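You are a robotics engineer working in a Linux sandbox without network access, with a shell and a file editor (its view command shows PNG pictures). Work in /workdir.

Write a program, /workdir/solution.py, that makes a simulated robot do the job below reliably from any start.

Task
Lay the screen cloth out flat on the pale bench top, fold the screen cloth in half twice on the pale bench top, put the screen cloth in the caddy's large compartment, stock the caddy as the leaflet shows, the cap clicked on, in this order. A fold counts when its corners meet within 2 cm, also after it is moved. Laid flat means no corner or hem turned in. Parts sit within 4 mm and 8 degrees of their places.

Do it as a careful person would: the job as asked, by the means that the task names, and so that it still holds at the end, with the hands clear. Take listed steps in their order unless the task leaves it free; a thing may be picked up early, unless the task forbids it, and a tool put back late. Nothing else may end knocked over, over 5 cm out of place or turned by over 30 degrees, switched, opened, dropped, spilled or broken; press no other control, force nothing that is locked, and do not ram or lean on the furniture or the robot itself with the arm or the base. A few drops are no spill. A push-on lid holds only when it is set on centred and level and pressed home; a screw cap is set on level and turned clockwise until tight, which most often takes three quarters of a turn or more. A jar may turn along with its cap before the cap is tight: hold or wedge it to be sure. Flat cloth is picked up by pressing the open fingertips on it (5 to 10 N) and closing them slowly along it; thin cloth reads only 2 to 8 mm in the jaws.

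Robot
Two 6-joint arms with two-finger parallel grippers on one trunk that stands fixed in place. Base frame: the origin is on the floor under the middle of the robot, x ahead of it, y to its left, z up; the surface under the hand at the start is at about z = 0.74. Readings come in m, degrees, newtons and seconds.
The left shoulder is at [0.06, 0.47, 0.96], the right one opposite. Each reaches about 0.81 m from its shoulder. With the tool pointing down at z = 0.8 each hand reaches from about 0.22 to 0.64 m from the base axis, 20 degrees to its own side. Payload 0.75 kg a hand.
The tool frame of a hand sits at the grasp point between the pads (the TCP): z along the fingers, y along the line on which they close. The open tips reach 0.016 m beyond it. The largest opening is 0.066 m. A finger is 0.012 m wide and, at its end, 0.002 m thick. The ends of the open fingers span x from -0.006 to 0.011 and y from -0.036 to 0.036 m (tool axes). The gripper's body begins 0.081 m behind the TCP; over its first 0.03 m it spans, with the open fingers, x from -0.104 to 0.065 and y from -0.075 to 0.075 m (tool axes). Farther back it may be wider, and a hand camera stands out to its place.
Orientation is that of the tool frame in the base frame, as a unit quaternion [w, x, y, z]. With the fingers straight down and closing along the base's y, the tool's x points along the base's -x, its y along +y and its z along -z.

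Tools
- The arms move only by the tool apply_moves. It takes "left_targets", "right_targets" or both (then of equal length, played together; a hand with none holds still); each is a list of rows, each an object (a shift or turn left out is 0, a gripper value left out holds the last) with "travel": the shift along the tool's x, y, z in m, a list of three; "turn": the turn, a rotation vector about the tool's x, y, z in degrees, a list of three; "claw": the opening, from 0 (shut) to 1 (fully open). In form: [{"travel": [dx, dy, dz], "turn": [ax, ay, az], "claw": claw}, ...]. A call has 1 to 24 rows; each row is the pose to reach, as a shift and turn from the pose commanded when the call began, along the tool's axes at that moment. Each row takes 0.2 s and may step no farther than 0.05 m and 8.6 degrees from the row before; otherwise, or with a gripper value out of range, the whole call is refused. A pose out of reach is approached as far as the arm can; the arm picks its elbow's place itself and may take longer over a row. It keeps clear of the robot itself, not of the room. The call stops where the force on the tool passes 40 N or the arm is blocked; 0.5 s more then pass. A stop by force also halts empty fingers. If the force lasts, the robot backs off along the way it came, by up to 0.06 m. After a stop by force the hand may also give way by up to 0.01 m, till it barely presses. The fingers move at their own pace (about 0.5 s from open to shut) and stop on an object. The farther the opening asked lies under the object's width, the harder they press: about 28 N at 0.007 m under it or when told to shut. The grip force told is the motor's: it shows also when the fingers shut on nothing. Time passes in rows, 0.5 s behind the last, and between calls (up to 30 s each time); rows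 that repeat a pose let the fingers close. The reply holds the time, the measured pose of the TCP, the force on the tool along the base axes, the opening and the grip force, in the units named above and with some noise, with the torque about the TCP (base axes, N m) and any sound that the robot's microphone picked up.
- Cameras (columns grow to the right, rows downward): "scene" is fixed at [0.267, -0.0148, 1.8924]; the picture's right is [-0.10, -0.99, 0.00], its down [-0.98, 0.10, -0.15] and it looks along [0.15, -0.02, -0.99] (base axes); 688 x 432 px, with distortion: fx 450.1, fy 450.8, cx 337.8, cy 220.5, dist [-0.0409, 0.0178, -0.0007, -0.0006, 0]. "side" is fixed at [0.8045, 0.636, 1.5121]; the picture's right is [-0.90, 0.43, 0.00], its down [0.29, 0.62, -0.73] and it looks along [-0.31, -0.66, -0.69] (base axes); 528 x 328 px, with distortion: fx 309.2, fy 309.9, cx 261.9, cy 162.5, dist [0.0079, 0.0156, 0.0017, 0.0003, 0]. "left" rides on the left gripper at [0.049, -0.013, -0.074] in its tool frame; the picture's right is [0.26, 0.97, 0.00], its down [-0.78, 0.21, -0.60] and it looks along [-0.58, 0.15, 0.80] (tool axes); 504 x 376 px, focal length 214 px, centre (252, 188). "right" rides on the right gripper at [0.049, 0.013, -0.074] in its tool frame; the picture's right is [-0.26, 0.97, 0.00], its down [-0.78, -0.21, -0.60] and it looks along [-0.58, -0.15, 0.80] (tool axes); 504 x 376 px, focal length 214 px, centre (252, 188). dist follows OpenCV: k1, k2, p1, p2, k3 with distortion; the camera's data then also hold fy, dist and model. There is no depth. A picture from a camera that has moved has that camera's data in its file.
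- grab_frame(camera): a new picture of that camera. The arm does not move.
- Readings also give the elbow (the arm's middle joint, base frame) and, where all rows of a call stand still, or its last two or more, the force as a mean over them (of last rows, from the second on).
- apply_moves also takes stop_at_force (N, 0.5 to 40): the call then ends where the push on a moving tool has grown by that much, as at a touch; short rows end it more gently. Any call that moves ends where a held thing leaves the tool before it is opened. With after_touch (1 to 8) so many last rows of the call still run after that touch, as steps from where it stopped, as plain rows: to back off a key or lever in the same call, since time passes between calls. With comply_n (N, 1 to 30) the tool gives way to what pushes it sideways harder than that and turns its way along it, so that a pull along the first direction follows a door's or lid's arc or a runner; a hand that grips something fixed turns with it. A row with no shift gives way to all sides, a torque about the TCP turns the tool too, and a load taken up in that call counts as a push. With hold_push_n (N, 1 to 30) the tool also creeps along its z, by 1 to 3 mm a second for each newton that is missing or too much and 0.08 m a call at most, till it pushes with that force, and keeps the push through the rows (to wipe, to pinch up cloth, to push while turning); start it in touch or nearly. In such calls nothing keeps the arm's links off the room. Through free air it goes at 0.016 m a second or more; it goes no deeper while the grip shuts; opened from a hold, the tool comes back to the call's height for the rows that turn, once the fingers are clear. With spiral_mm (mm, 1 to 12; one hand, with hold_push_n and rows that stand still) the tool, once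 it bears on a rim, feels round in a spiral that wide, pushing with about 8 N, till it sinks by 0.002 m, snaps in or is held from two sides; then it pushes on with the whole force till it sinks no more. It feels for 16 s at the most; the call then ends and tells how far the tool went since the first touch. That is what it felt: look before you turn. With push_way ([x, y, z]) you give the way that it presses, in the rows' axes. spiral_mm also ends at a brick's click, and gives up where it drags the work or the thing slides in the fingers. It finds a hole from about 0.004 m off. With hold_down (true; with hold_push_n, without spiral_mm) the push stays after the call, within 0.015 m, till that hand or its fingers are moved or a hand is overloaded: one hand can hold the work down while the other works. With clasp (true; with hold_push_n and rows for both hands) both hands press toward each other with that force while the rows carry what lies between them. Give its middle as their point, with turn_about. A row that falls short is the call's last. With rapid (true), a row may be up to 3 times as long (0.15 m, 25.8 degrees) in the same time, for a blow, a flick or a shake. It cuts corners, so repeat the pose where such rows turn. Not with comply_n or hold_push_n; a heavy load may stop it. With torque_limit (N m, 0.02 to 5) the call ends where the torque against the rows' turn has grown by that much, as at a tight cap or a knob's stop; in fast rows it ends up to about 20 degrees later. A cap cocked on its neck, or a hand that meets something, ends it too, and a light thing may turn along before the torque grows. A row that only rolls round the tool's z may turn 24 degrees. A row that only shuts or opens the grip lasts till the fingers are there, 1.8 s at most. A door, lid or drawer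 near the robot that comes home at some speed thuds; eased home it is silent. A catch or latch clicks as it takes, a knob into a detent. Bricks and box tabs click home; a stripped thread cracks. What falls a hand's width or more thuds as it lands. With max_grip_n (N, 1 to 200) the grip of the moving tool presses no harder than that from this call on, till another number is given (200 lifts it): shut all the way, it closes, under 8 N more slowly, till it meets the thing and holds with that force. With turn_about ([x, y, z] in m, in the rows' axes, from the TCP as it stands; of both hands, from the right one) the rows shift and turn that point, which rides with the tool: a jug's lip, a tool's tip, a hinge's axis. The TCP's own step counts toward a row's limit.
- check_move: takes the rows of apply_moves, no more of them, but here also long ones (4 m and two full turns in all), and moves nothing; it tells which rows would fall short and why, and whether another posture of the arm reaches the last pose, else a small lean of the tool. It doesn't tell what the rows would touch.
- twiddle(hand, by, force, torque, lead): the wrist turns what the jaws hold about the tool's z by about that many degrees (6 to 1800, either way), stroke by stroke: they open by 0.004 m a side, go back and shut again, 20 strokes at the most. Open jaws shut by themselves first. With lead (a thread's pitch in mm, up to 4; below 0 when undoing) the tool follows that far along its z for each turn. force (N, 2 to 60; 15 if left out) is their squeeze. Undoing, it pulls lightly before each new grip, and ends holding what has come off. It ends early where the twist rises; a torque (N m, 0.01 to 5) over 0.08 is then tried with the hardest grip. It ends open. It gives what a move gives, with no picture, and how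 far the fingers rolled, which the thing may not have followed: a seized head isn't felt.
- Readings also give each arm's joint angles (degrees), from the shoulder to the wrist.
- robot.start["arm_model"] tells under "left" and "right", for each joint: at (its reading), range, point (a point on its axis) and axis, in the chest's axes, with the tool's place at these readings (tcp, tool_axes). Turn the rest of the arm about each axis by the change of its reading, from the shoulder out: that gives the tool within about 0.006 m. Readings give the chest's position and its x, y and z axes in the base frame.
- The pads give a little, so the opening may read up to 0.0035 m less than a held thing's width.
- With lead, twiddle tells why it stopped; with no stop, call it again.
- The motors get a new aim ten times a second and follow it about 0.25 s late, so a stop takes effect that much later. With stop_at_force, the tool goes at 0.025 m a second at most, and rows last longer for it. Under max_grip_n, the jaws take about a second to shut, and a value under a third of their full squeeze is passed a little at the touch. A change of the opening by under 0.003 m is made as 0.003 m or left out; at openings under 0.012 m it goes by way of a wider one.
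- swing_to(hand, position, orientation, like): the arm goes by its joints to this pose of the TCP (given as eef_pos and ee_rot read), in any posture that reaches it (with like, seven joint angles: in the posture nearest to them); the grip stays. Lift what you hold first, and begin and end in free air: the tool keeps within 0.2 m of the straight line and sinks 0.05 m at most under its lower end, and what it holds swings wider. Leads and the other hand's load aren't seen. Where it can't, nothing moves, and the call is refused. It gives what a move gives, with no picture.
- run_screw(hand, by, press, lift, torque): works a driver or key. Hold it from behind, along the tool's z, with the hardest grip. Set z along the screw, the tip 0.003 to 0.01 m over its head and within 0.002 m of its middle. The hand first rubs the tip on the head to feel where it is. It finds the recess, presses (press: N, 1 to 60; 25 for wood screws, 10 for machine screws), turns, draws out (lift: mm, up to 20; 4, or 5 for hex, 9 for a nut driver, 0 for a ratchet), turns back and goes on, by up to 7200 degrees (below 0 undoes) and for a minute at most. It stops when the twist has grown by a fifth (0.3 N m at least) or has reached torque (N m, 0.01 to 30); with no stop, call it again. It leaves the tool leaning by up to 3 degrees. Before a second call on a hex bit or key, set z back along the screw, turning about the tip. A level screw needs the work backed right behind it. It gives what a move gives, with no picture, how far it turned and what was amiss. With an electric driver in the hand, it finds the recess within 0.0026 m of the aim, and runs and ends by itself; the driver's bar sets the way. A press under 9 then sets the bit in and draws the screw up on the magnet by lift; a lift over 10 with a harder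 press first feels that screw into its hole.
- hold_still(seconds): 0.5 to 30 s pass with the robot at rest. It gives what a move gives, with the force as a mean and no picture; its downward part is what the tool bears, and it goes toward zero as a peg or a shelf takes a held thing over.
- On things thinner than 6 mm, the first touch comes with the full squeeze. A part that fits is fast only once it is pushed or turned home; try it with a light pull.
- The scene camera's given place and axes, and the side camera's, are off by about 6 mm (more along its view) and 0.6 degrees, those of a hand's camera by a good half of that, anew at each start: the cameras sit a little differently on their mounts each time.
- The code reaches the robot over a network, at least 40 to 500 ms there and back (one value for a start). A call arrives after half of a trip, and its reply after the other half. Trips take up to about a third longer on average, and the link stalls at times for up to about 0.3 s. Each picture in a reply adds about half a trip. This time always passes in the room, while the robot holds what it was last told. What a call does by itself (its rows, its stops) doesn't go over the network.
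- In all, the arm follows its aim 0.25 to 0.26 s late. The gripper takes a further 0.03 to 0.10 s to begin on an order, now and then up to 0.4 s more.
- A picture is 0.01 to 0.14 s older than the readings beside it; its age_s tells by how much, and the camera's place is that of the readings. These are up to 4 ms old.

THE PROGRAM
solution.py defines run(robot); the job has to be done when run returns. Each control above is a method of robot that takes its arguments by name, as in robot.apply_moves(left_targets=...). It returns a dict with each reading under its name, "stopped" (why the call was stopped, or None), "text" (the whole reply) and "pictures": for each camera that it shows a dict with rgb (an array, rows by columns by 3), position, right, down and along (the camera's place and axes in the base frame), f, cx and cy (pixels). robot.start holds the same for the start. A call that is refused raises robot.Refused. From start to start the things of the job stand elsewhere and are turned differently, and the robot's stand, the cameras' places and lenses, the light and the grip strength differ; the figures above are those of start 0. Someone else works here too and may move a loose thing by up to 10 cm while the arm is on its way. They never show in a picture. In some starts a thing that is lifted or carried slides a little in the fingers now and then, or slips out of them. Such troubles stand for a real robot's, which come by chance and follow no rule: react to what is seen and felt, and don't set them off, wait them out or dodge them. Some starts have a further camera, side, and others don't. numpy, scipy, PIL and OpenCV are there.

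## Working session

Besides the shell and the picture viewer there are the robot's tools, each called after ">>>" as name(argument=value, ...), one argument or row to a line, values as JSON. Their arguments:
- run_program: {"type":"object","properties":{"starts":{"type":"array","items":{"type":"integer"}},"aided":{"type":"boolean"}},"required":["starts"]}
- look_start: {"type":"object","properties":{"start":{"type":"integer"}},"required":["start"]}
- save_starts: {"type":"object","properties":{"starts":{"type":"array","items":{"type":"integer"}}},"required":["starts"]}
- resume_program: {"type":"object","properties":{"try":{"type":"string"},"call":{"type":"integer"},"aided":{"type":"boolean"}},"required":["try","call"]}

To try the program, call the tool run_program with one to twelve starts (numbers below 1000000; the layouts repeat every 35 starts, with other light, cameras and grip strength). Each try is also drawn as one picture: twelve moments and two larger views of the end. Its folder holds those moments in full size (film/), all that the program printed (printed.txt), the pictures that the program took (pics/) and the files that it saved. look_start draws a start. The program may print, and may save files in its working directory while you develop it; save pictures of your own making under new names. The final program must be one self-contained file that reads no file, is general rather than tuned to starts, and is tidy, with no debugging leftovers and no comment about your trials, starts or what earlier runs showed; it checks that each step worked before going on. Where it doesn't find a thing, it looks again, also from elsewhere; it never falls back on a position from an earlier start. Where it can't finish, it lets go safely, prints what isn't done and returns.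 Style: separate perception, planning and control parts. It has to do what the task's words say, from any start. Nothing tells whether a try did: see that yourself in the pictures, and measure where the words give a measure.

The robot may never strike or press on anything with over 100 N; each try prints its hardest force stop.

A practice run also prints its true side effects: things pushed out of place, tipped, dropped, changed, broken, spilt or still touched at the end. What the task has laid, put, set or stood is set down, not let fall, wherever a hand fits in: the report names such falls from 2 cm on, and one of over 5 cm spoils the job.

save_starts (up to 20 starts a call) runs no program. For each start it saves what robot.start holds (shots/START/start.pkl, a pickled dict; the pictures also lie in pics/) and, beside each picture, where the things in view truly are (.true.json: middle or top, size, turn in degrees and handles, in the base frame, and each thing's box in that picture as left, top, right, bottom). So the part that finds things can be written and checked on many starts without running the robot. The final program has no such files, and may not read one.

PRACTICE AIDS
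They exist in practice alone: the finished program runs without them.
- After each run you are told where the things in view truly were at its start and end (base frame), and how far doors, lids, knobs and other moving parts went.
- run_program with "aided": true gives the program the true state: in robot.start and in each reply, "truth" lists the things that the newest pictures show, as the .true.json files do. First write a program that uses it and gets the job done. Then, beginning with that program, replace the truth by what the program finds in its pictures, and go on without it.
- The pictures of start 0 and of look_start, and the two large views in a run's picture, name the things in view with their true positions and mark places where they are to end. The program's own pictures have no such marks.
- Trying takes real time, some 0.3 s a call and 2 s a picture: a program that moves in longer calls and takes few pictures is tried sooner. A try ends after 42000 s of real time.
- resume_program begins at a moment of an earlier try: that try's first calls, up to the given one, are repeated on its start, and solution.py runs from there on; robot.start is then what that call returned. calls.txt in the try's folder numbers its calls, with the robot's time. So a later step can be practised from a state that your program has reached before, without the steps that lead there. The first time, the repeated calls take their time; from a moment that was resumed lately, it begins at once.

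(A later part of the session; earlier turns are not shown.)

```bash
cd /workdir; ls; ls -d */ | tail -30; wc -l src/*.py
```

```text
dev
pics
runs
shots
solution.py
src
start0
view
dev/
pics/
runs/
shots/
src/
start0/
view/
    27 src/00_head.py
   289 src/10_geometry.py
    76 src/20_percept_base.py
   197 src/21_calibration.py
   159 src/22_cloth_view.py
   339 src/23_things_view.py
   150 src/24_bench.py
    84 src/30_plan_base.py
   208 src/31_plan_hands.py
   209 src/32_plan_parts.py
   217 src/33_plan_cloth.py
    86 src/34_plan_folds.py
   268 src/50_control.py
   148 src/51_cloth_skills.py
   217 src/52_part_skills.py
    35 src/60_setup.py
   168 src/62_part_jobs.py
   133 src/63_cloth_jobs.py
    71 src/64_fold_jobs.py
    42 src/70_run.py
  3123 total
```

```bash
cd /workdir; cat src/00_head.py src/22_cloth_view.py src/33_plan_cloth.py
```

```text
"""Spread and fold the screen cloth, put it in the caddy, and stock the caddy.

The file has five parts: geometry, perception, planning, control and the job.
Lengths are in metres, angles in degrees unless a name or a comment says otherwise.
"""
import copy
import itertools
from dataclasses import dataclass, field, replace

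import cv2
import numpy as np
from scipy.ndimage import map_coordinates
from scipy.optimize import brentq, least_squares, minimize
from scipy.spatial.distance import cdist
from scipy.spatial.transform import Rotation

BENCH_Z = 0.74
SIDES = ("left", "right")
UP = np.array([0.0, 0.0, 1.0])


class Trouble(Exception):
    """A step could not be done."""


class Mishap(Trouble):
    """Something went wrong that a fresh look and another try may mend."""


# ======================================================================================
# Perception: the cloth's outline
# ======================================================================================

CLOTH_SIDE = 0.294
CLOTH_Z = BENCH_Z + 0.002


def yellowness(view):
    """How much less blue than the bench top each warm pixel is: 0 on the wood, up to 0.6 on the cloth."""
    if "yellow" not in view.cache:
        tint = tints(view)
        warm = (tint[..., 0] > -0.16) & (tint[..., 0] < 0.24) & (tint[..., 2] > -1.3)
        view.cache["yellow"] = (1 - np.exp(-tint[..., 1])) * warm
    return view.cache["yellow"]


def cloth_mask(view, grid, z=CLOTH_Z):
    """The cloth on a map. Its sheen makes some folds pale, so the border is set by the yellow next to it."""
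    yellow = remap(yellowness(view), grid.pixels(view, z))
    pixel = (view.pose.place[2] - z) / view.focal[0] / grid.cell
    rough = yellow > 0.13
    mask = shrink(rough, 2.2 * pixel) | (rough & (yellow > 0.5 * cv2.dilate(yellow, disc(2.5 * pixel))))
    return grow(shrink(mask, 0.002 / grid.cell), 0.002 / grid.cell), yellow


def polygon_area(points):
    x, y = points.T
    return 0.5 * float(x @ np.roll(y, -1) - y @ np.roll(x, -1))


def resampled(ring, step):
    """Evenly spaced points along a closed line."""
    ring = np.vstack([ring, ring[:1]])
    way = np.r_[0, np.cumsum(length(np.diff(ring, axis=0)))]
    marks = np.linspace(0, way[-1], max(int(way[-1] / step), 8), endpoint=False)
    return np.stack([np.interp(marks, way, ring[:, k]) for k in range(2)], -1)


def crossing(*lines):
    """Where the straight lines through two sets of points meet."""
    normals = np.array([np.linalg.svd(points - points.mean(0))[2][1] for points in lines])
    return np.linalg.lstsq(normals, [normal @ points.mean(0) for normal, points in zip(normals, lines)], rcond=None)[0]


class Outline:
    """The cloth's outline on the bench, anticlockwise."""
    STEP = 0.002

    def __init__(self, points):
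        self.points = resampled(points if polygon_area(points) > 0 else points[::-1], self.STEP)
        self.area = polygon_area(self.points)
        self.share = self.area / CLOTH_SIDE ** 2
        moments = cv2.moments(self.points.astype(np.float32) * 1000)
        self.middle = np.array([moments["m10"], moments["m01"]]) / moments["m00"] / 1000

    def along(self, index, way):
        """The point so far along the outline from the point with that index."""
        return self.points[(index + int(round(way / self.STEP))) % len(self.points)]

    def nearest(self, point):
        return int(length(self.points - point[:2]).argmin())

    def depth(self, points):
        """How far inside the outline each point lies; negative outside."""
        ring = (self.points * 1000).astype(np.float32)
        return np.array([cv2.pointPolygonTest(ring, (float(x), float(y)), True)
                         for x, y in np.atleast_2d(points)[:, :2] * 1000]) / 1000

    def angles(self, span):
        """The inner angle at each point, between the points span before and behind it."""
        index = np.arange(len(self.points))
        back, ahead = self.along(index, -span) - self.points, self.along(index, span) - self.points
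        return np.degrees(np.arctan2(ahead[:, 0] * back[:, 1] - ahead[:, 1] * back[:, 0], (back * ahead).sum(1))) % 360

    def tips(self, span=0.03, widest=135):
        """The indices of the outline's sharp points, sharpest first."""
        angles, reach = self.angles(span), int(span / self.STEP)
        around_each = np.min([np.roll(angles, shift) for shift in range(-reach, reach + 1)], axis=0)
        return sorted(np.flatnonzero((angles <= around_each) & (angles < widest)), key=lambda i: angles[i])

    def outward(self, index, span=0.03):
        """The direction in which the outline points at a tip, or faces on an edge."""
        chord = unit(self.points[index] - self.along(index, -span)) + unit(self.along(index, span) - self.points[index])
        return unit([chord[1], -chord[0]])

    def bulge(self, first, second):
        """How far the outline strays from the straight line between two of its points, on the straighter side."""
        low, high = sorted((first, second))
        along = unit(self.points[high] - self.points[low])
        off = abs((self.points - self.points[low]) @ [-along[1], along[0]])
        return float(min(off[low:high + 1].max(), np.r_[off[high:], off[:low + 1]].max()))

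    def corners(self):
        """The indices of the four points that lie farthest into the corners of the smallest box round the outline."""
        angle = cv2.minAreaRect(self.points.astype(np.float32) * 1000)[2]
        return [int((self.points @ direction(angle + 45 + 90 * k)).argmax()) for k in range(4)]

    def box(self):
        """The width and the length of the smallest box round the outline."""
        return np.sort(cv2.minAreaRect(self.points.astype(np.float32) * 1000)[1]) / 1000

    def stretch(self, index, first, last):
        """The points from so far to so far along the outline from the point with that index."""
        return self.points[(index + np.arange(int(first / self.STEP), int(last / self.STEP) + 1)) % len(self.points)]

    def full_corner(self, index, near=0.035, far=0.09):
        """Where the straight stretches of outline before and behind a corner would meet."""
        return crossing(self.stretch(index, -far, -near), self.stretch(index, near, far))

    def frame(self):
        """The corners of the four straight lines through the middles of the sides."""
        corners, count = self.corners(), len(self.points)
        spans = [(after - index) % count * self.STEP for index, after in zip(corners, np.roll(corners, -1))]
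        sides = [self.stretch(index, 0.17 * span, 0.83 * span) for index, span in zip(corners, spans)]
        return np.array([crossing(sides[k - 1], sides[k]) for k in range(4)])

    def side_facing(self, way):
        """The middle of the side that faces a direction, and the way in from there."""
        frame = self.frame()
        sides = [((frame[k] + frame[k - 1]) / 2, direction(heading(frame[k] - frame[k - 1]) + 90)) for k in range(4)]
        return min(sides, key=lambda side: side[1] @ way)

    def full_corners(self):
        return np.array([self.full_corner(index) for index in self.corners()])

    def sides(self):
        """The lengths of the sides between those corners, and how far the outline strays from each."""
        corners = self.corners()
        pairs = list(zip(corners, corners[1:] + corners[:1]))
        return np.array([(length(self.points[a] - self.points[b]), self.bulge(a, b)) for a, b in pairs]).T


def lies_flat(cloth):
    """Whether the outline is that of the whole square, with all its corners and hems out."""
    corners = cloth.full_corners()
    return (cloth.share > 0.93 and length(corners - np.roll(corners, 1, 0)).min() > CLOTH_SIDE - 0.017
            and cloth.depth(corners).min() > -0.0085 and cloth.sides()[1].max() < 0.012)


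def lies_folded(cloth, folds):
    """Whether the outline is that of the square folded in half so often; a layer that is out of line widens it."""
    over = cloth.box() - np.array([CLOTH_SIDE / 2, CLOTH_SIDE / folds])
    return (over.max() < 0.014 and over.min() > -0.018 and cloth.share > 0.88 / 2 ** folds
            and cloth.depth(cloth.full_corners()).min() > -0.012)


def see_cloth(view, floor_at, z=CLOTH_Z):
    """The outline of the largest yellow patch on the bench, or None."""
    grid = Grid(np.array([0.1, -0.75]), np.array([0.9, 0.65]), 0.001)
    mask, yellow = cloth_mask(view, grid, z)
    patches = [patch for patch in blobs(mask, smallest=6000)
               if np.percentile(yellow[patch], 90) > 0.25 and (floor_at(grid.xy[patch]) > 0).mean() > 0.6]
    if not patches:
        return None
    ring = max(cv2.findContours(patches[0].astype(np.uint8), cv2.RETR_EXTERNAL, cv2.CHAIN_APPROX_NONE)[0], key=len)
    return Outline(grid.place(ring[:, 0, ::-1].astype(float)))


# ======================================================================================
# Planning: spreading the cloth
# ======================================================================================

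TUNE = dict(inset=0.023, side=0.013, press=3.0, slack=0.002, deep=0.052, opening=0.045, dside=0.018, back=0.7, pull=0.02, extra=0.024)
CLOTH_DIAGONAL = 0.41
HEM_GAP = CLOTH_SIDE - 0.024      # between two pinches at the ends of a hem
TOWARDS = {180 + turn: (turn / 25) ** 2 for turn in range(-40, 41, 10)}
AWAY = {turn: (turn / 25) ** 2 for turn in range(-40, 41, 10)}


def tip_spot(cloth, tip, ridge, slack, inset=0.027):
    return Spot(cloth.points[tip] - inset * cloth.outward(tip), ridge, slack)


def hem_spots(cloth, tips):
    """Spots by two tips. At a square corner the pinch lies close to the side, clear of the hem between them."""
    ends = cloth.points[list(tips)]
    full = np.array([cloth.full_corner(tip) for tip in tips])
    ends = np.where(length(full - ends)[:, None] < 0.009, (full + ends) / 2, ends)
    along = unit(ends[1] - ends[0])
    inward = np.array([-along[1], along[0]]) * np.sign(np.cross(np.r_[along, 0], np.r_[cloth.middle - ends[0], 0])[2])
    spots = []
    for tip, end, way in zip(tips, ends, (along, -along)):
        spot, square = tip_spot(cloth, tip, heading(along), 75), end + TUNE['side'] * way + TUNE['inset'] * inward
        spots.append(replace(spot, place=square) if cloth.depth(square)[0] > 0.009 else spot)
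    return spots


def tip_doubt(cloth, tip):
    """What speaks against a tip of the outline being one of the cloth's corners."""
    near, far = cloth.angles(0.018)[tip], cloth.angles(0.045)[tip]
    return (max(near - 105, 0) / 18) ** 2 + (max(far - 100, 0) / 22) ** 2


def tip_pairs(cloth, last_held):
    """Pairs of tips with what speaks against them: the ends of a hem are best, opposite corners next."""
    pairs = []
    for tips in itertools.combinations(cloth.tips()[:8], 2):
        ends = cloth.points[list(tips)]
        span = length(ends[1] - ends[0])
        hem = ((span - 0.287) / (0.022 if span > 0.287 else 0.04)) ** 2 + min((cloth.bulge(*tips) / 0.025) ** 2, 2.5)
        diagonal = 3.5 + ((span - 0.4) / 0.07) ** 2 + 10 * (cloth.share > 0.62)
        held = (cdist(ends, last_held) < 0.06).any(1).sum()
        pairs.append((min(hem, diagonal) + sum(tip_doubt(cloth, tip) for tip in tips) + (0, 0.5, 3)[held], tips))
    return sorted(pairs, key=lambda pair: pair[0])


def plan_two_hands(errors, bench, last_held):
    """The best two pinches for stretching the cloth; or None."""
    cloth, solids = bench.cloth, bench.solids()
    best = (7.0 if cloth.share < 0.62 else 14.0, None)
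    for cost, tips in tip_pairs(cloth, last_held):
        for order in (tips, tips[::-1]) if cost < best[0] else ():
            for grips in itertools.islice(pinch_pairs(errors, hem_spots(cloth, order), solids), 6):
                total = cost + 0.3 * sum(grip.cost for grip in grips.values())
                if total < best[0] and paths_clear(raising_bar(errors, bench, grips)[0], solids):
                    best = total, grips
    log('pairs', [(round(float(c), 1), mm(cloth.points[t[0]]), mm(cloth.points[t[1]])) for c, t in tip_pairs(cloth, last_held)[:3]], 'best %.1f' % best[0])  #D
    return best[1]


def raising_bar(errors, bench, grips):
    """Paths that lift the cloth by two pinches and bring it before the robot, and the bar's key there."""
    key, twists = bar_between(grips, 0.035)
    top = np.array([bench.corner[0] / 2 + 0.31, bench.work_area().middle[1] / 2 + 0.05, BENCH_Z + 0.34, -90, key[4]])
    halfway = np.r_[0.6 * key[:2] + 0.2 * (bench.cloth.middle + top[:2]), BENCH_Z + 0.2, key[3:]]
    return bar_paths(errors, [key, halfway, top], twists), top


def plan_bar_lay(errors, bench, key, twists, trail):
    """Paths that take a cloth that hangs from two hands down to the bench, and their heading; None if there are none."""
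    best = np.inf, None
    for cost, end, way in trail.sites(bench, SIDES, key[4])[:30]:
        keys = trail.keys(end, way, wrap(way, 180) - 90, key[4])
        over = np.r_[keys[0, :2], max(keys[0, 2], min(key[2], keys[0, 2] + 0.03)), keys[0, 3:]]
        last = bar_paths(errors, keys[[-1, -1]], twists) if cost < best[0] else None
        cost += sum((path[-1].axes[2, 1] / 0.08) ** 2 for path in last.values()) if last else np.inf
        if cost < best[0] and paths_clear(paths := bar_paths(errors, [key, over, *keys], twists), bench.solids()):
            best = cost, (paths, way)
            log('site', mm(end), way, 'cost %.1f' % cost)  #D
    return best[1]


def whole_hems(cloth, last_held):
    """The ends of the stretches of outline that look like whole hems, with what speaks against each; best first."""
    if cloth.share > 0.7:
        frame = cloth.frame()
        hems = [(frame[[k - 1, k]], 0.0) for k in range(4)]
    else:
        hems = [(cloth.points[list(tips)], 1 + sum(tip_doubt(cloth, tip) for tip in tips))
                for tips in itertools.combinations(cloth.tips()[:8], 2)]
    rated = []
    for ends, doubt in hems:
        doubt += ((length(ends[1] - ends[0]) - 0.29) / 0.015) ** 2 + ((np.minimum(cloth.depth(ends), 0) / 0.02) ** 2).sum()
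        doubt += (abs(cloth.depth(np.linspace(*ends, 9)[2:-2])).max() / 0.012) ** 2
        rated.append((doubt + 1.0 * (cdist(ends, last_held) < 0.09).any(1).all(), ends))
    return sorted(rated, key=lambda hem: hem[0])


def deep_spots(cloth, ends, tries):
    """Spots by the two sides, so far inside a hem that a flap of cloth is left beyond the fingers."""
    along = unit(ends[1] - ends[0])
    inward = unit(cloth.middle - ends[0] - along * (along @ (cloth.middle - ends[0])))
    spots = []
    for end, way in zip(ends, (along, -along)):
        places = end + (TUNE['deep'] + 0.003 * tries) * inward + np.arange(-0.02, 0.06, 0.002)[:, None] * way
        inside = np.min([cloth.depth(places + off * inward) for off in (-0.02, 0, 0.02)], axis=0) > TUNE['dside'] - 0.003 + 0.004 * tries
        spots += [Spot(place, heading(along), 15, TUNE['opening']) for place in places[inside][:1]]
    return spots


def plan_deep_hold(errors, bench, last_held, tries):
    """Pinches well inside a hem that lies out whole; or None."""
    best, solids = (5.0, None), bench.solids()
    for doubt, ends in whole_hems(bench.cloth, last_held):
        spots = deep_spots(bench.cloth, ends, tries) if doubt < best[0] else []
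        for order in (spots, spots[::-1]) if len(spots) == 2 else ():
            for grips in itertools.islice(pinch_pairs(errors, order, solids), 6):
                cost = doubt + 0.5 * sum(grip.cost for grip in grips.values())
                if cost < best[0] and paths_clear(raising_bar(errors, bench, grips)[0], solids):
                    best = cost, grips
    log('hems', [(round(float(c), 1), mm(e.mean(0))) for c, e in whole_hems(bench.cloth, last_held)[:4]], 'best %.1f' % best[0])  #D
    return best[1]


def presses_at(errors, bench, corner, shift):
    """The ways for shut fingers to press on the cloth by a corner and shift it, best first."""
    places = corner + np.arange(0.02, 0.1, 0.004)[:, None] * unit(bench.cloth.middle - corner)
    found, solids = [], bench.solids()
    for place in places[bench.cloth.depth(places) > 0.017][::3]:
        for turn in (0, -40, 40, -80, 80) if len(found) < 3 else ():
            yaw = heading(place - SHOULDER[errors.side][:2]) + turn
            tilt = max(level_tilt(errors.side, at_height(at, BENCH_Z - 0.005), yaw) for at in (place, place + shift))
            options = (Pinch(place, yaw, tilt + more, 0.0, ((tilt + more) / 30) ** 2 + (length(place - corner) / 0.04) ** 2 + (turn / 200) ** 2)
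                       for more in (0, 15, -15))
            found += itertools.islice((press for press in options if press.possible(errors, solids)
                                       and replace(press, place=place + shift).possible(errors, solids)), 1)
    return sorted(found, key=lambda press: press.cost)


def plan_draw(errors, bench, options):
    """The best of some options (cost, two corners, their shifts), as presses and shifts for the hands; or None."""
    best = np.inf, None
    for (cost, corners, shifts), order in itertools.product(sorted(options, key=lambda option: option[0]), (1, -1)):
        ways = [presses_at(errors[side], bench, corner, shift) if cost < best[0] else []
                for side, corner, shift in zip(SIDES, corners[::order], shifts[::order])]
        for pair in itertools.product(*ways):
            total, presses = cost + pair[0].cost + pair[1].cost, dict(zip(SIDES, pair))
            if total < best[0] and both_fit(errors, presses):
                best = total, (presses, dict(zip(SIDES, shifts[::order])))
    return best[1]


def plan_pull(errors, bench, corners):
    """How to pull the cloth taut between two opposite corners, drawing more on the one that has room."""
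    way = max(CLOTH_DIAGONAL - length(corners[1] - corners[0]), 0) + TUNE['extra']
    options = [unit(corners - corners[::-1]) * way * np.array([[share], [1 - share]]) for share in (0.5, 0.35, 0.65, 0.15, 0.85)]
    return plan_draw(errors, bench, [(((np.maximum(0.035 - room_at(bench, corners + shifts), 0) / 0.008) ** 2).sum(), corners, shifts)
                                     for shifts in options])


def plan_slide(errors, bench):
    """How to draw a flat cloth by its leading hem to where it has more room; or None."""
    frame, options = bench.cloth.frame(), []
    room = lambda shift: min(room_at(bench, bench.cloth.points + shift).min(), 0.015)
    for k, turn, way in itertools.product(range(4), (-45, 0, 45), (0.015, 0.03, 0.045)):
        corners = frame[[k - 1, k]]
        ahead = direction(heading(corners.mean(0) - bench.cloth.middle) + turn)
        if room(way * ahead) > room(0) + 0.005:
            options.append(((0.015 - room(way * ahead)) / 0.002 + abs(turn) / 45 + way / 0.03, corners, np.array([(way + 0.008) * ahead] * 2)))
    return plan_draw(errors, bench, options)


def sheet_shape(gap, hang, ahead=0.035):
    """The outline of a cloth that trails behind a bar: a triangle behind a long bar, else a rectangle."""
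    half = gap / 2 + 0.012
    back = 0.03 if gap > 0.33 else half
    return [(ahead, half), (-hang, back), (-hang, -back), (ahead, -half)]


def inner_spots(bench):
    """Spots well inside a cloth whose tips no hand can get at; they may lie in the caddy or on the tray."""
    cloth = bench.cloth
    places = np.vstack([cloth.middle, (cloth.middle + cloth.points[::len(cloth.points) // 6]) / 2])
    return [Spot(place, 0, 90, 0.045, BENCH_Z + 2 * LINING * (bench.floor_at(place) > BENCH_Z))
            for place in places[(cloth.depth(places) > 0.015) & (bench.floor_at(places) > 0)]]


def plan_one_hand(errors, bench, last_held, tries):
    """A pinch at a tip, and a path that lets the cloth hang from it and lays it out as a strip; or None."""
    cloth, solids, options = bench.cloth, bench.solids(), []
    tips = cloth.tips(widest=170)
    for tip, side in itertools.product(tips[:8], SIDES):
        spot = tip_spot(cloth, tip, heading(cloth.outward(tip)) + 90, 90, 0.025 + 0.006 * min(tries, 3))
        held_before = len(last_held) and length(last_held - spot.place).min() < 0.04
        merit = length(cloth.points[tip] - cloth.middle) / 0.05 - tip_doubt(cloth, tip) - 3 * held_before
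        options += [(0.3 * grip.cost - merit, side, grip) for grip in pinches(errors[side], spot, solids)[:3]]
    for spot, side in itertools.product(inner_spots(bench) if not options else (), SIDES):
        options += [(grip.cost, side, grip) for grip in pinches(errors[side], spot, solids)[:1]]
    hang = 0.385
    for _, side, grip in sorted(options, key=lambda option: option[0]):
        trail = Trail(paying_out(hang, 0.012), [(0.02, 0), (-0.25, 0.07), (-hang, 0), (-0.25, -0.07)],
                      {-MIRROR[side] * way: ((way - 70) / 25) ** 2 for way in range(30, 101, 10)})
        for _, end, way in trail.sites(bench, [side])[:12]:
            top = at_height(cloth.middle, BENCH_Z + hang + 0.13)
            yaw = heading(end - SHOULDER[side][:2]) if abs(wrap(grip.yaw - heading(top - SHOULDER[side]))) < 100 else grip.yaw
            keys = trail.keys(end, way, yaw, 0)
            rising = [grip.key(0.035), [*(grip.place + top[:2]) / 2, BENCH_Z + 0.17, grip.yaw, 0], [*top, yaw, 0],
                      [*(keys[0, :2] + top[:2]) / 2, top[2] - 0.02, yaw, 0]]
            paths = {side: hand_path(errors[side], filled_in([*rising, *keys]))}
            if paths_clear(paths, solids):
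                log('strip', side, mm(grip.place), round(grip.yaw), grip.tilt, mm(end), way)  #D
                return {side: grip}, paths
    return None
```

```bash
cd /workdir; cat src/34_plan_folds.py src/51_cloth_skills.py src/63_cloth_jobs.py src/64_fold_jobs.py src/70_run.py
```

```text
# ======================================================================================
# Planning: folding the cloth and taking it to the caddy
#
# For each fold the cloth is lifted by the line on which it is to fold, so that the
# halves hang side by side, and is laid down trailing. The half that comes to lie
# underneath ends a little short, so the line is set off towards the other half.
# ======================================================================================

TUNE.update(b1=0.004, b2=0.004, drag=0.03)
FOLD_HANG = 0.129                 # how far the cloth hangs below the fingertips when it is held by a fold
SPINE_LIFT = 0.02


def plan_first_fold(errors, bench):
    """Pinches at the two ends of a middle line of the flat cloth, paths that lay it down doubled, and their heading."""
    frame, solids, options = bench.cloth.frame(), bench.solids(), []
    middles = (frame + np.roll(frame, 1, 0)) / 2
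    for ends in middles[[[0, 2], [2, 0], [1, 3], [3, 1]]]:
        along = unit(ends[1] - ends[0])
        upper = direction(heading(along) + 90)
        spots = [Spot(end + 0.014 * way + TUNE['b1'] * upper, heading(along), 0, 0.04) for end, way in zip(ends, (along, -along))]
        options += itertools.islice(pinch_pairs(errors, spots, solids), 4)
    for grips in sorted(options, key=lambda grips: sum(grip.cost for grip in grips.values())):
        key, twists = bar_between(grips, 0.035)
        top = np.r_[key[:2], BENCH_Z + FOLD_HANG + 0.045, key[3:]]
        rising = bar_paths(errors, [key, top], twists)
        trail = Trail(paying_out(FOLD_HANG, 0.01, TUNE['drag']), sheet_shape(key[4], 0.15), TOWARDS, (0.31, -0.1))
        if paths_clear(rising, solids) and (lay := plan_bar_lay(errors, bench, top, twists, trail)):
            return grips, {side: rising[side] + lay[0][side] for side in SIDES}, lay[1]
    return None


def spine_path(errors, grip, steps, end, way, clear, roll=0.0):
    """A path for a hand that holds the cloth by its spine: up till the cloth hangs clear by so much, and down by some steps
    towards the heading way. With a roll the spine is tipped forwards at the end, so that it falls flat."""
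    yaw = grip.yaw + wrap(way + 90 - grip.yaw, 180)
    keys = Trail(steps, [], {}).keys(end, way, yaw, grip.tilt, 0)
    keys[-2:, 5] = np.array([0.6, 1.0]) * roll * np.sign(wrap(way - yaw))
    top = [*grip.key(FOLD_HANG + clear), 0]
    return hand_path(errors, filled_in([[*grip.key(SPINE_LIFT), 0], top, [*keys[0, :2], top[2], *keys[0, 3:]], *keys]))


def plan_spine_lay(errors, bench, grip):
    """Paths that lay the cloth, held by its spine, on the bench with the spine towards the caddy; and their heading."""
    steps = paying_out(FOLD_HANG, 0.01, TUNE['drag'])
    trail = Trail(steps, sheet_shape(CLOTH_SIDE / 2, steps[0][0], 0.06), {way: ((way + 90) / 20) ** 2 for way in range(-120, -59, 10)},
                  (bench.corner[0] + 0.15, -0.2))
    for _, end, way in trail.sites(bench, [errors.side])[:12]:
        paths = {errors.side: spine_path(errors, grip, steps, end, way, 0.035)}
        if paths_clear(paths, bench.solids()):
            log('spine lay', mm(grip.place), round(grip.yaw), grip.tilt, mm(end), way)  #D
            return paths, way
    return None


def plan_second_fold(errors, bench):
    """Grips from the middle of the first fold inwards, paths that lay the cloth down from the last, and their heading."""
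    middle, inward = bench.cloth.side_facing(bench.fold_faces)
    upper = direction(wrap(heading(inward), 180) + 90)
    places = [middle + way * inward + TUNE['b2'] * upper for way in (0.022, 0.049, 0.076)]
    for last in pinches(errors, Spot(places[-1], heading(inward), 0), bench.solids()):
        grips = [replace(last, place=places[0], opening=0.05), replace(last, place=places[1]), last]
        if grips[0].possible(errors, bench.solids()) and (lay := plan_spine_lay(errors, bench, last)):
            return grips, *lay
    return None


def spine_grips(errors, bench):
    """The ways to take the folded cloth by the middle of its spine, each with the roll that lowers the outer finger."""
    middle, inward = bench.cloth.side_facing(bench.fold_faces)
    spot = Spot(middle + 0.025 * inward, heading(inward) + 90, 0, FULL_OPENING)
    return [(grip, 4 * np.sign(wrap(grip.yaw - heading(inward)))) for grip in pinches(errors, spot, bench.solids())]


def plan_carry(errors, bench):
    """A grip on the spine, its roll, and paths that lay the folded cloth in the middle of the compartment."""
    box = bench.compartment()
    way = box.yaw - 90
    steps = np.add(paying_out(FOLD_HANG, 0.014), [0, LINING])
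    for grip, roll in spine_grips(errors, bench):
        paths = {errors.side: spine_path(errors, grip, steps, box.place((0.002, -0.054)), way, 0.05, 30)}
        if paths_clear(paths, bench.solids()):
            return grip, roll, paths
    return None


# ======================================================================================
# Control: pinching, stretching and laying the cloth
# ======================================================================================

CLOTH_HELD = 0.0009               # shut fingers read less than this when they are empty
FOUR_LAYERS = 0.0024              # and more than this with a ridge of the doubled cloth between them
LET_GO = 0.032                    # at a smaller opening the cloth clings to the fingers


def follow(rig, paths, **options):
    """Follow paths with hands that hold the cloth."""
    stopped = rig.play(paths, **options)["stopped"]
    if stopped or any(rig.arms[side].width < CLOTH_HELD for side in paths):
        raise Mishap(f"the cloth is not in the fingers, or the hand was stopped: {stopped}")


def close_slowly(rig, grips):
    """Shut the fingers over rows that all but stand still, so that they move at the rows' pace."""
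    rows = max(8, round(max(grip.opening for grip in grips.values()) / 0.0055))
    rig.play({side: [rig.arms[side].goal.shifted(UP * 0.0002 * (row % 2)) for row in range(rows + 3)] for side in grips},
             {side: np.linspace(grip.opening, 0, rows + 1)[1:] for side, grip in grips.items()})


def check_hold(rig, sides, least=CLOTH_HELD):
    log('hold', [rig.arms[side].width for side in sides])  #D
    if any(rig.arms[side].width < least for side in sides):
        raise Mishap("the fingers have not caught the cloth")


def bear_down(rig, sides, force):
    """Let the hands creep down till they press on the bench with that force."""
    return rig.play({side: [rig.arms[side].goal] * 5 for side in sides}, hold_push_n=force)


def lift_off(rig, sides, height=0.035):
    """Lift the hands from the bench; having crept, they need their commanded poses made known again."""
    goals = {side: rig.arms[side].goal.shifted(UP * height) for side in sides}
    rig.play({side: straight(rig.arms[side].goal, goal.shifted(-UP * 0.01), count=3) for side, goal in goals.items()})
    for side, goal in goals.items():
        rig.swing(side, goal)


def come_down(rig, grips, heights=(0.012, 0.007, 0.003, 0.001), roll=0.0):
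    """Bring the hands over the places of some pinches, and down till they all but touch."""
    rig.travel({side: grip.hovering(rig.arms[side].errors) for side, grip in grips.items()}, openings={side: grip.opening for side, grip in grips.items()})
    stopped = rig.glide({side: grip.above(0.018) for side, grip in grips.items()}, 0.2, max_grip_n=200)["stopped"]
    if stopped or any(length(rig.arms[side].pose.tip - rig.arms[side].goal.tip) > 0.012 for side in grips):
        raise Mishap("a hand met something on its way to the cloth")
    rig.play({side: [grip.above(height, roll) for height in heights] for side, grip in grips.items()})


def pinch(rig, grips, force=6.0, lift=0.035):
    """Press the open fingertips on the cloth, close them slowly, and lift a little."""
    come_down(rig, grips)
    bear_down(rig, grips, force)
    log('pressed', {side: rig.arms[side].force.round().tolist() for side in grips})  #D
    close_slowly(rig, grips)
    log('pinched', {side: (mm(grip.place), round(grip.yaw), grip.tilt, rig.arms[side].width, mm(rig.arms[side].pose.tip - grip.above(0).tip), round(float(rig.arms[side].force[2]))) for side, grip in grips.items()})  #D
    lift_off(rig, grips, lift)
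    check_hold(rig, grips)


def crease(rig, side, grips):
    """Pinch the doubled cloth at its fold, where both layers rise, and work that ridge inwards grip by grip."""
    pinch(rig, {side: grips[0]}, 4.0, SPINE_LIFT)
    for grip in grips[1:]:
        rig.grip({side: grip.opening})
        rig.move(side, grip.above(0.007), speed=0.06)
        close_slowly(rig, {side: grip})
        rig.move(side, grip.above(SPINE_LIFT), speed=0.06)
    check_hold(rig, [side], FOUR_LAYERS)


def scoop(rig, side, grip, roll):
    """Take the folded cloth by its spine: the outer finger skims the bench and turns the spine up against the other."""
    come_down(rig, {side: grip}, (0.013, 0.009, 0.006, 0.005), roll)
    close_slowly(rig, {side: grip})
    log('scooped', mm(rig.arms[side].pose.tip - grip.above(0).tip))  #D
    rig.move(side, grip.above(SPINE_LIFT), speed=0.06)
    check_hold(rig, [side], FOUR_LAYERS)


def stretch(rig, key, twists):
    """Draw the hands apart till the cloth between them is taut; give the bar's key then."""
    gap = lambda: length(rig.arms["left"].pose.tip - rig.arms["right"].pose.tip)
    while key[4] < 0.42:
        wider = key + [0, 0, 0, 0, 0.014]
        paths = bar_paths(rig.errors, [key, wider], twists)
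        if paths is None:
            break
        follow(rig, paths)
        key = wider
        if key[4] - gap() > 0.006:
            break
    log('taut', mm(gap()), mm(key[4]), [rig.arms[side].width for side in SIDES])  #D
    return np.r_[key[:4], gap() - TUNE['slack']]


def iron_out(rig, ahead, opening, pull):
    """Press the fingers on the bench and open them, so that they draw their ridge out of the cloth; then pull it taut."""
    widths = np.r_[[0.0] * 4, np.linspace(0, opening, 9)[1:], [opening] * 9]
    ways = np.r_[0, widths[:12] / 2, opening / 2 + np.linspace(0, pull, 9)[1:]]
    rig.play({side: [arm.goal.shifted(np.r_[way * ahead, 0]) for way in ways] for side, arm in rig.arms.items()},
             {side: widths for side in SIDES}, hold_push_n=TUNE['press'])
    log('ironed', {s: (a.width, mm(a.pose.tip - a.goal.tip), a.force.round().tolist()) for s, a in rig.arms.items()})  #D


def draw_along(rig, presses, shifts):
    """Press on the cloth at two places and shift them: apart, to take out the pleats between, or both the same way."""
    come_down(rig, presses)
    rig.play({side: [arm.goal] * 4 + straight(arm.goal, arm.goal.shifted(np.r_[shifts[side], 0]), count=12)
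              for side, arm in rig.arms.items()}, hold_push_n=TUNE['press'])
    log('pulled', {s: (mm(presses[s].place), presses[s].tilt, mm(shifts[s]), mm(a.pose.tip - a.goal.tip)) for s, a in rig.arms.items()})  #D
    lift_off(rig, SIDES)


def release(rig, sides):
    """Let go of the cloth and lift the hands clear of it; give the places where they were."""
    places = np.array([rig.arms[side].pose.tip[:2] for side in sides])
    if any(rig.arms[side].opening < LET_GO for side in sides):
        rig.grip({side: LET_GO for side in sides}, rows=2)
    rig.glide({side: rig.arms[side].goal.shifted(UP * 0.05) for side in sides}, speed=0.12)
    return places


def slip_out(rig, side):
    """Let go with a slanted hand: draw the lower finger out from under the cloth before lifting."""
    rig.grip({side: LET_GO}, rows=2)
    out = rig.arms[side].goal.shifted(-0.05 * rig.arms[side].goal.axes[:, 2])
    rig.move(side, out, out.shifted(UP * (SAFE_Z - out.tip[2])))


def put_down_anyhow(rig, bench):
    """After a mishap, lower whatever of the cloth is still held on to the bench and let go."""
    for side in SIDES:
        if not rig.arms[side].in_step:
            rig.resume(side)
    held = [side for side in SIDES if rig.arms[side].opening < 0.01 and rig.arms[side].width > CLOTH_HELD]
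    if len(held) == 1 and rig.arms[held[0]].pose.tip[2] > SAFE_Z:
        arm = rig.arms[held[0]]
        rig.stow(*(side for side in SIDES if side not in held))
        rig.travel({arm.side: over_work_area(arm.errors, bench, arm.pose.tip[2])})
        rig.move(arm.side, over_work_area(arm.errors, bench, BENCH_Z + 0.05))
    elif held:
        rig.glide({side: rig.arms[side].goal.shifted(UP * min(BENCH_Z + 0.05 - rig.arms[side].goal.tip[2], 0)) for side in held})
    rig.grip({side: 0.05 for side in SIDES}, rows=2)


# ======================================================================================
# The job: the cloth
# ======================================================================================

def hang_up(rig, bench, grips):
    """Lift the cloth by two pinches and pull it taut. Give the bar's key, the hands' twists and the ways to lay it down:
    it has to trail on the side of the hands on which it lay, or else the hem between them would be turned in."""
    paths, key = raising_bar(rig.errors, bench, grips)
    start, twists = bar_between(grips)
    beyond = (bench.cloth.middle - start[:2]) @ direction(start[3] + 90)
    pinch(rig, grips)
    follow(rig, paths)
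    key = stretch(rig, key, twists)
    clog('hang')  #D
    return key, twists, TOWARDS if key[4] < 0.33 and beyond > 0 else AWAY


def lay_down(rig, lay):
    if lay is None:
        raise Mishap("there is no way to lay the cloth down")
    follow(rig, lay[0])
    return direction(lay[1])


def stretch_and_lay(rig, bench, grips):
    """Hang the cloth up by two tips and lay it down; give the places where it was let go."""
    key, twists, ways = hang_up(rig, bench, grips)
    hang = 0.26 if abs(key[4] - HEM_GAP) < 0.03 else 0.21 if key[4] > 0.33 else 0.29
    lay_down(rig, plan_bar_lay(rig.errors, bench, key, twists, Trail(paying_out(hang), sheet_shape(key[4], hang), ways)))
    log('DID shallow', 'towards' if ways is TOWARDS else 'away', 'gap %.0f' % (1000 * key[4]))  #D
    return release(rig, SIDES)


def lay_smoothly(rig, bench, grips, last_held):
    """Hang the cloth up by two pinches well inside a hem, and lay it down so that the flap beyond them falls outwards."""
    hidden = np.clip(CLOTH_SIDE * (1 - bench.cloth.share), 0, 0.05)
    held_before = (cdist([grip.place for grip in grips.values()], last_held) < 0.09).any(1).all()
    flap, hang = TUNE['deep'] - TUNE['opening'] / 2 + (0.6 if held_before else 0.15) * hidden, CLOTH_SIDE - TUNE['deep'] - TUNE['opening'] / 2
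    key, twists, ways = hang_up(rig, bench, grips)
    back, shape = TUNE['back'] * flap, sheet_shape(key[4], hang, flap + TUNE['opening'] + TUNE['pull'])
    steps = paying_out(hang, flap + 0.017) + [(0, flap + 0.008), (back, 0.008), (back, 0.002)]
    ahead = lay_down(rig, plan_bar_lay(rig.errors, bench, key, twists, Trail(steps, shape, ways)))
    iron_out(rig, ahead, TUNE['opening'], back + TUNE['pull'])
    log('DID deep', 'towards' if ways is TOWARDS else 'away', 'gap %.0f flap %.0f' % (1000 * key[4], 1000 * flap))  #D
    lift_off(rig, SIDES)
    return np.array([arm.pose.tip[:2] for arm in rig.arms.values()])


def hang_and_lay(rig, grips, paths):
    pinch(rig, grips)
    follow(rig, paths)
    log('DID strip')  #D
    return release(rig, list(grips))


def pull_out_pleats(rig, bench):
    """Pull the cloth taut along its diagonals, in turn, as long as that spreads it."""
    last, shares = None, [0.0, 0.0, bench.cloth.share]
    while max(shares[-2:]) > max(shares[:-2]) + 0.015 and bench.cloth.share > 0.5 and not lies_flat(bench.cloth):
        frame = bench.cloth.frame()
        rate = (lambda ends: length(ends[1] - ends[0])) if last is None else (lambda ends: abs(unit(ends[1] - ends[0]) @ last))
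        corners = min((frame[::2], frame[1::2]), key=rate)
        last, pull = unit(corners[1] - corners[0]), plan_pull(rig.errors, bench, corners)
        if pull:
            draw_along(rig, *pull)
            log('DID pull')  #D
            look_at_cloth(rig, bench)
        else: log('no pull')  #D
        shares.append(bench.cloth.share)


def slide_clear(rig, bench):
    """Draw a cloth that is all but flat off the bench's edge and off the things beside it."""
    for _ in range(2):
        if bench.cloth.share > 0.9 and not lies_clear(bench) and (slide := plan_slide(rig.errors, bench)):
            draw_along(rig, *slide)
            log('DID slide')  #D
            look_at_cloth(rig, bench)


def lies_clear(bench):
    return room_at(bench, bench.cloth.points).min() > 0.001


def look_at_cloth(rig, bench):
    """See how the cloth lies. If it is not on the bench it may cling to a hand: open each over the bench and look again."""
    clear_room(rig, bench)
    for side in SIDES:
        if bench.cloth is None:
            rig.fetch(side, over_work_area(rig.arms[side].errors, bench, SAFE_Z + 0.15), rig.arms[side].opening)
            rig.move(side, over_work_area(rig.arms[side].errors, bench, BENCH_Z + 0.07))
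            rig.grip({side: FULL_OPENING})
            clear_room(rig, bench)
    if bench.cloth is None:
        raise Trouble("the cloth cannot be found")
    csnap(bench.scene, bench, 'f%d' % next(SNAPS))  #D


def spread_once(rig, bench, last_held, tries):
    """Lift the cloth and lay it down again, in the best way that it offers; give the places where it was let go."""
    if grips := plan_deep_hold(rig.errors, bench, last_held, tries):
        last_held = lay_smoothly(rig, bench, grips, last_held)
        look_at_cloth(rig, bench)
        pull_out_pleats(rig, bench)
        slide_clear(rig, bench)
        return last_held
    if grips := plan_two_hands(rig.errors, bench, last_held):
        last_held = stretch_and_lay(rig, bench, grips)
    elif plan := plan_one_hand(rig.errors, bench, last_held, tries):
        last_held = hang_and_lay(rig, *plan)
    else:
        raise Trouble("no hand can get at the cloth")
    look_at_cloth(rig, bench)
    return last_held


def lay_flat(rig, bench, attempts=14):
    """Work on the cloth till it lies flat where the hands can fold it."""
    last_held, mishaps = np.zeros((0, 2)), 0
    for _ in range(attempts):
        if lies_flat(bench.cloth) and lies_clear(bench) and plan_first_fold(rig.errors, bench):
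            return
        try:
            last_held, mishaps = spread_once(rig, bench, last_held, mishaps), 0
        except Mishap as mishap:
            log('MISHAP', mishap)  #D
            mishaps += 1
            put_down_anyhow(rig, bench)
            look_at_cloth(rig, bench)
    if not lies_flat(bench.cloth):
        raise Trouble("the cloth could not be laid out flat")


# ======================================================================================
# The job: folding the cloth and putting it in the caddy
# ======================================================================================

def needed(plan):
    if plan is None:
        raise Mishap("no hand can get at the cloth where it has to be taken")
    return plan


def fold_once(rig, bench):
    grips, paths, way = needed(plan_first_fold(rig.errors, bench))
    pinch(rig, grips)
    follow(rig, paths)
    release(rig, SIDES)
    bench.fold_faces = direction(way)


def fold_again(rig, bench):
    grips, paths, way = needed(plan_second_fold(rig.errors["right"], bench))
    crease(rig, "right", grips)
    follow(rig, paths)
    release(rig, ["right"])
    bench.fold_faces = direction(way)


def put_in_caddy(rig, bench):
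    grip, roll, paths = needed(plan_carry(rig.errors["right"], bench))
    scoop(rig, "right", grip, roll)
    follow(rig, paths)
    slip_out(rig, "right")


def lies_in_caddy(bench):
    return lies_folded(bench.cloth, 2) and bench.compartment().beside(bench.cloth.points).max() < 0.004


CLOTH_STEPS = [     # what is to be done, how, and what shows that it is done
    ("lay the cloth out flat", lay_flat, lambda bench: lies_flat(bench.cloth)),
    ("fold it in half", fold_once, lambda bench: lies_folded(bench.cloth, 1)),
    ("fold it in half again", fold_again, lambda bench: lies_folded(bench.cloth, 2) and lies_clear(bench)),
    ("put it in the caddy", put_in_caddy, lies_in_caddy)]


def put_cloth_away(rig, bench, done):
    """Go through the steps on the cloth, noting them in a list. A step that fails is tried again
    if the cloth still lies as before; otherwise the work on the cloth begins anew."""
    look_at_cloth(rig, bench)
    failures = in_a_row = 0
    while len(done) < len(CLOTH_STEPS):
        name, step, shows = CLOTH_STEPS[len(done)]
        try:
            step(rig, bench)
            look_at_cloth(rig, bench)
            log('STEP', name, shows(bench), mm(bench.cloth.box()))  #D
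            if not shows(bench):
                raise Mishap("the cloth does not lie as it should")
            done.append(name)
            in_a_row = 0
            stage_hook(rig, bench, len(done))  #D
        except Mishap as mishap:
            log('MISHAP', name, mishap)  #D
            put_down_anyhow(rig, bench)
            look_at_cloth(rig, bench)
            failures, in_a_row = failures + 1, in_a_row + 1
            if failures > 9:
                raise Trouble(mishap)
            if done and (in_a_row > 2 or not CLOTH_STEPS[len(done) - 1][2](bench)):
                done.clear()


# ======================================================================================
# The job: from start to end
# ======================================================================================

def still_to_do(bench, done):
    """What is not done, in words."""
    return ([name for name, _, _ in CLOTH_STEPS if name not in done]
            + [f"put the {part.name} in its place" for part in STOCKING_ORDER if not bench or part not in bench.seated])


def wind_down(rig, bench):
    """Set down whatever is still held and take the hands away."""
    try:
        if bench:
            put_down_anyhow(rig, bench)
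        rig.stow(*SIDES)
    except Trouble as trouble:
        print(f"The hands could not be taken away: {trouble}.")


def run(robot):
    rig, bench, done = Rig(robot), None, []
    rig = begin(robot)  #D
    try:
        bench = find_bench(rig, get_ready(rig))
        checkpoint(rig, 'ready')  #D
        for part in PARTS:
            search(rig, bench, part)
        put_cloth_away(rig, bench, done)
        stock_caddy(rig, bench)
        look_at_cloth(rig, bench)
        if not lies_in_caddy(bench):
            done.pop()
    except Trouble as trouble:
        log('TROUBLE', traceback.format_exc())  #D
        print(f"Stopped: {trouble}.")
        wind_down(rig, bench)
    left = still_to_do(bench, done)
    log('END', left, 'real %.0f' % (time.time() - T0))  #D
    print(f"Not done: {'; '.join(left)}." if left else "The job is done.")
```

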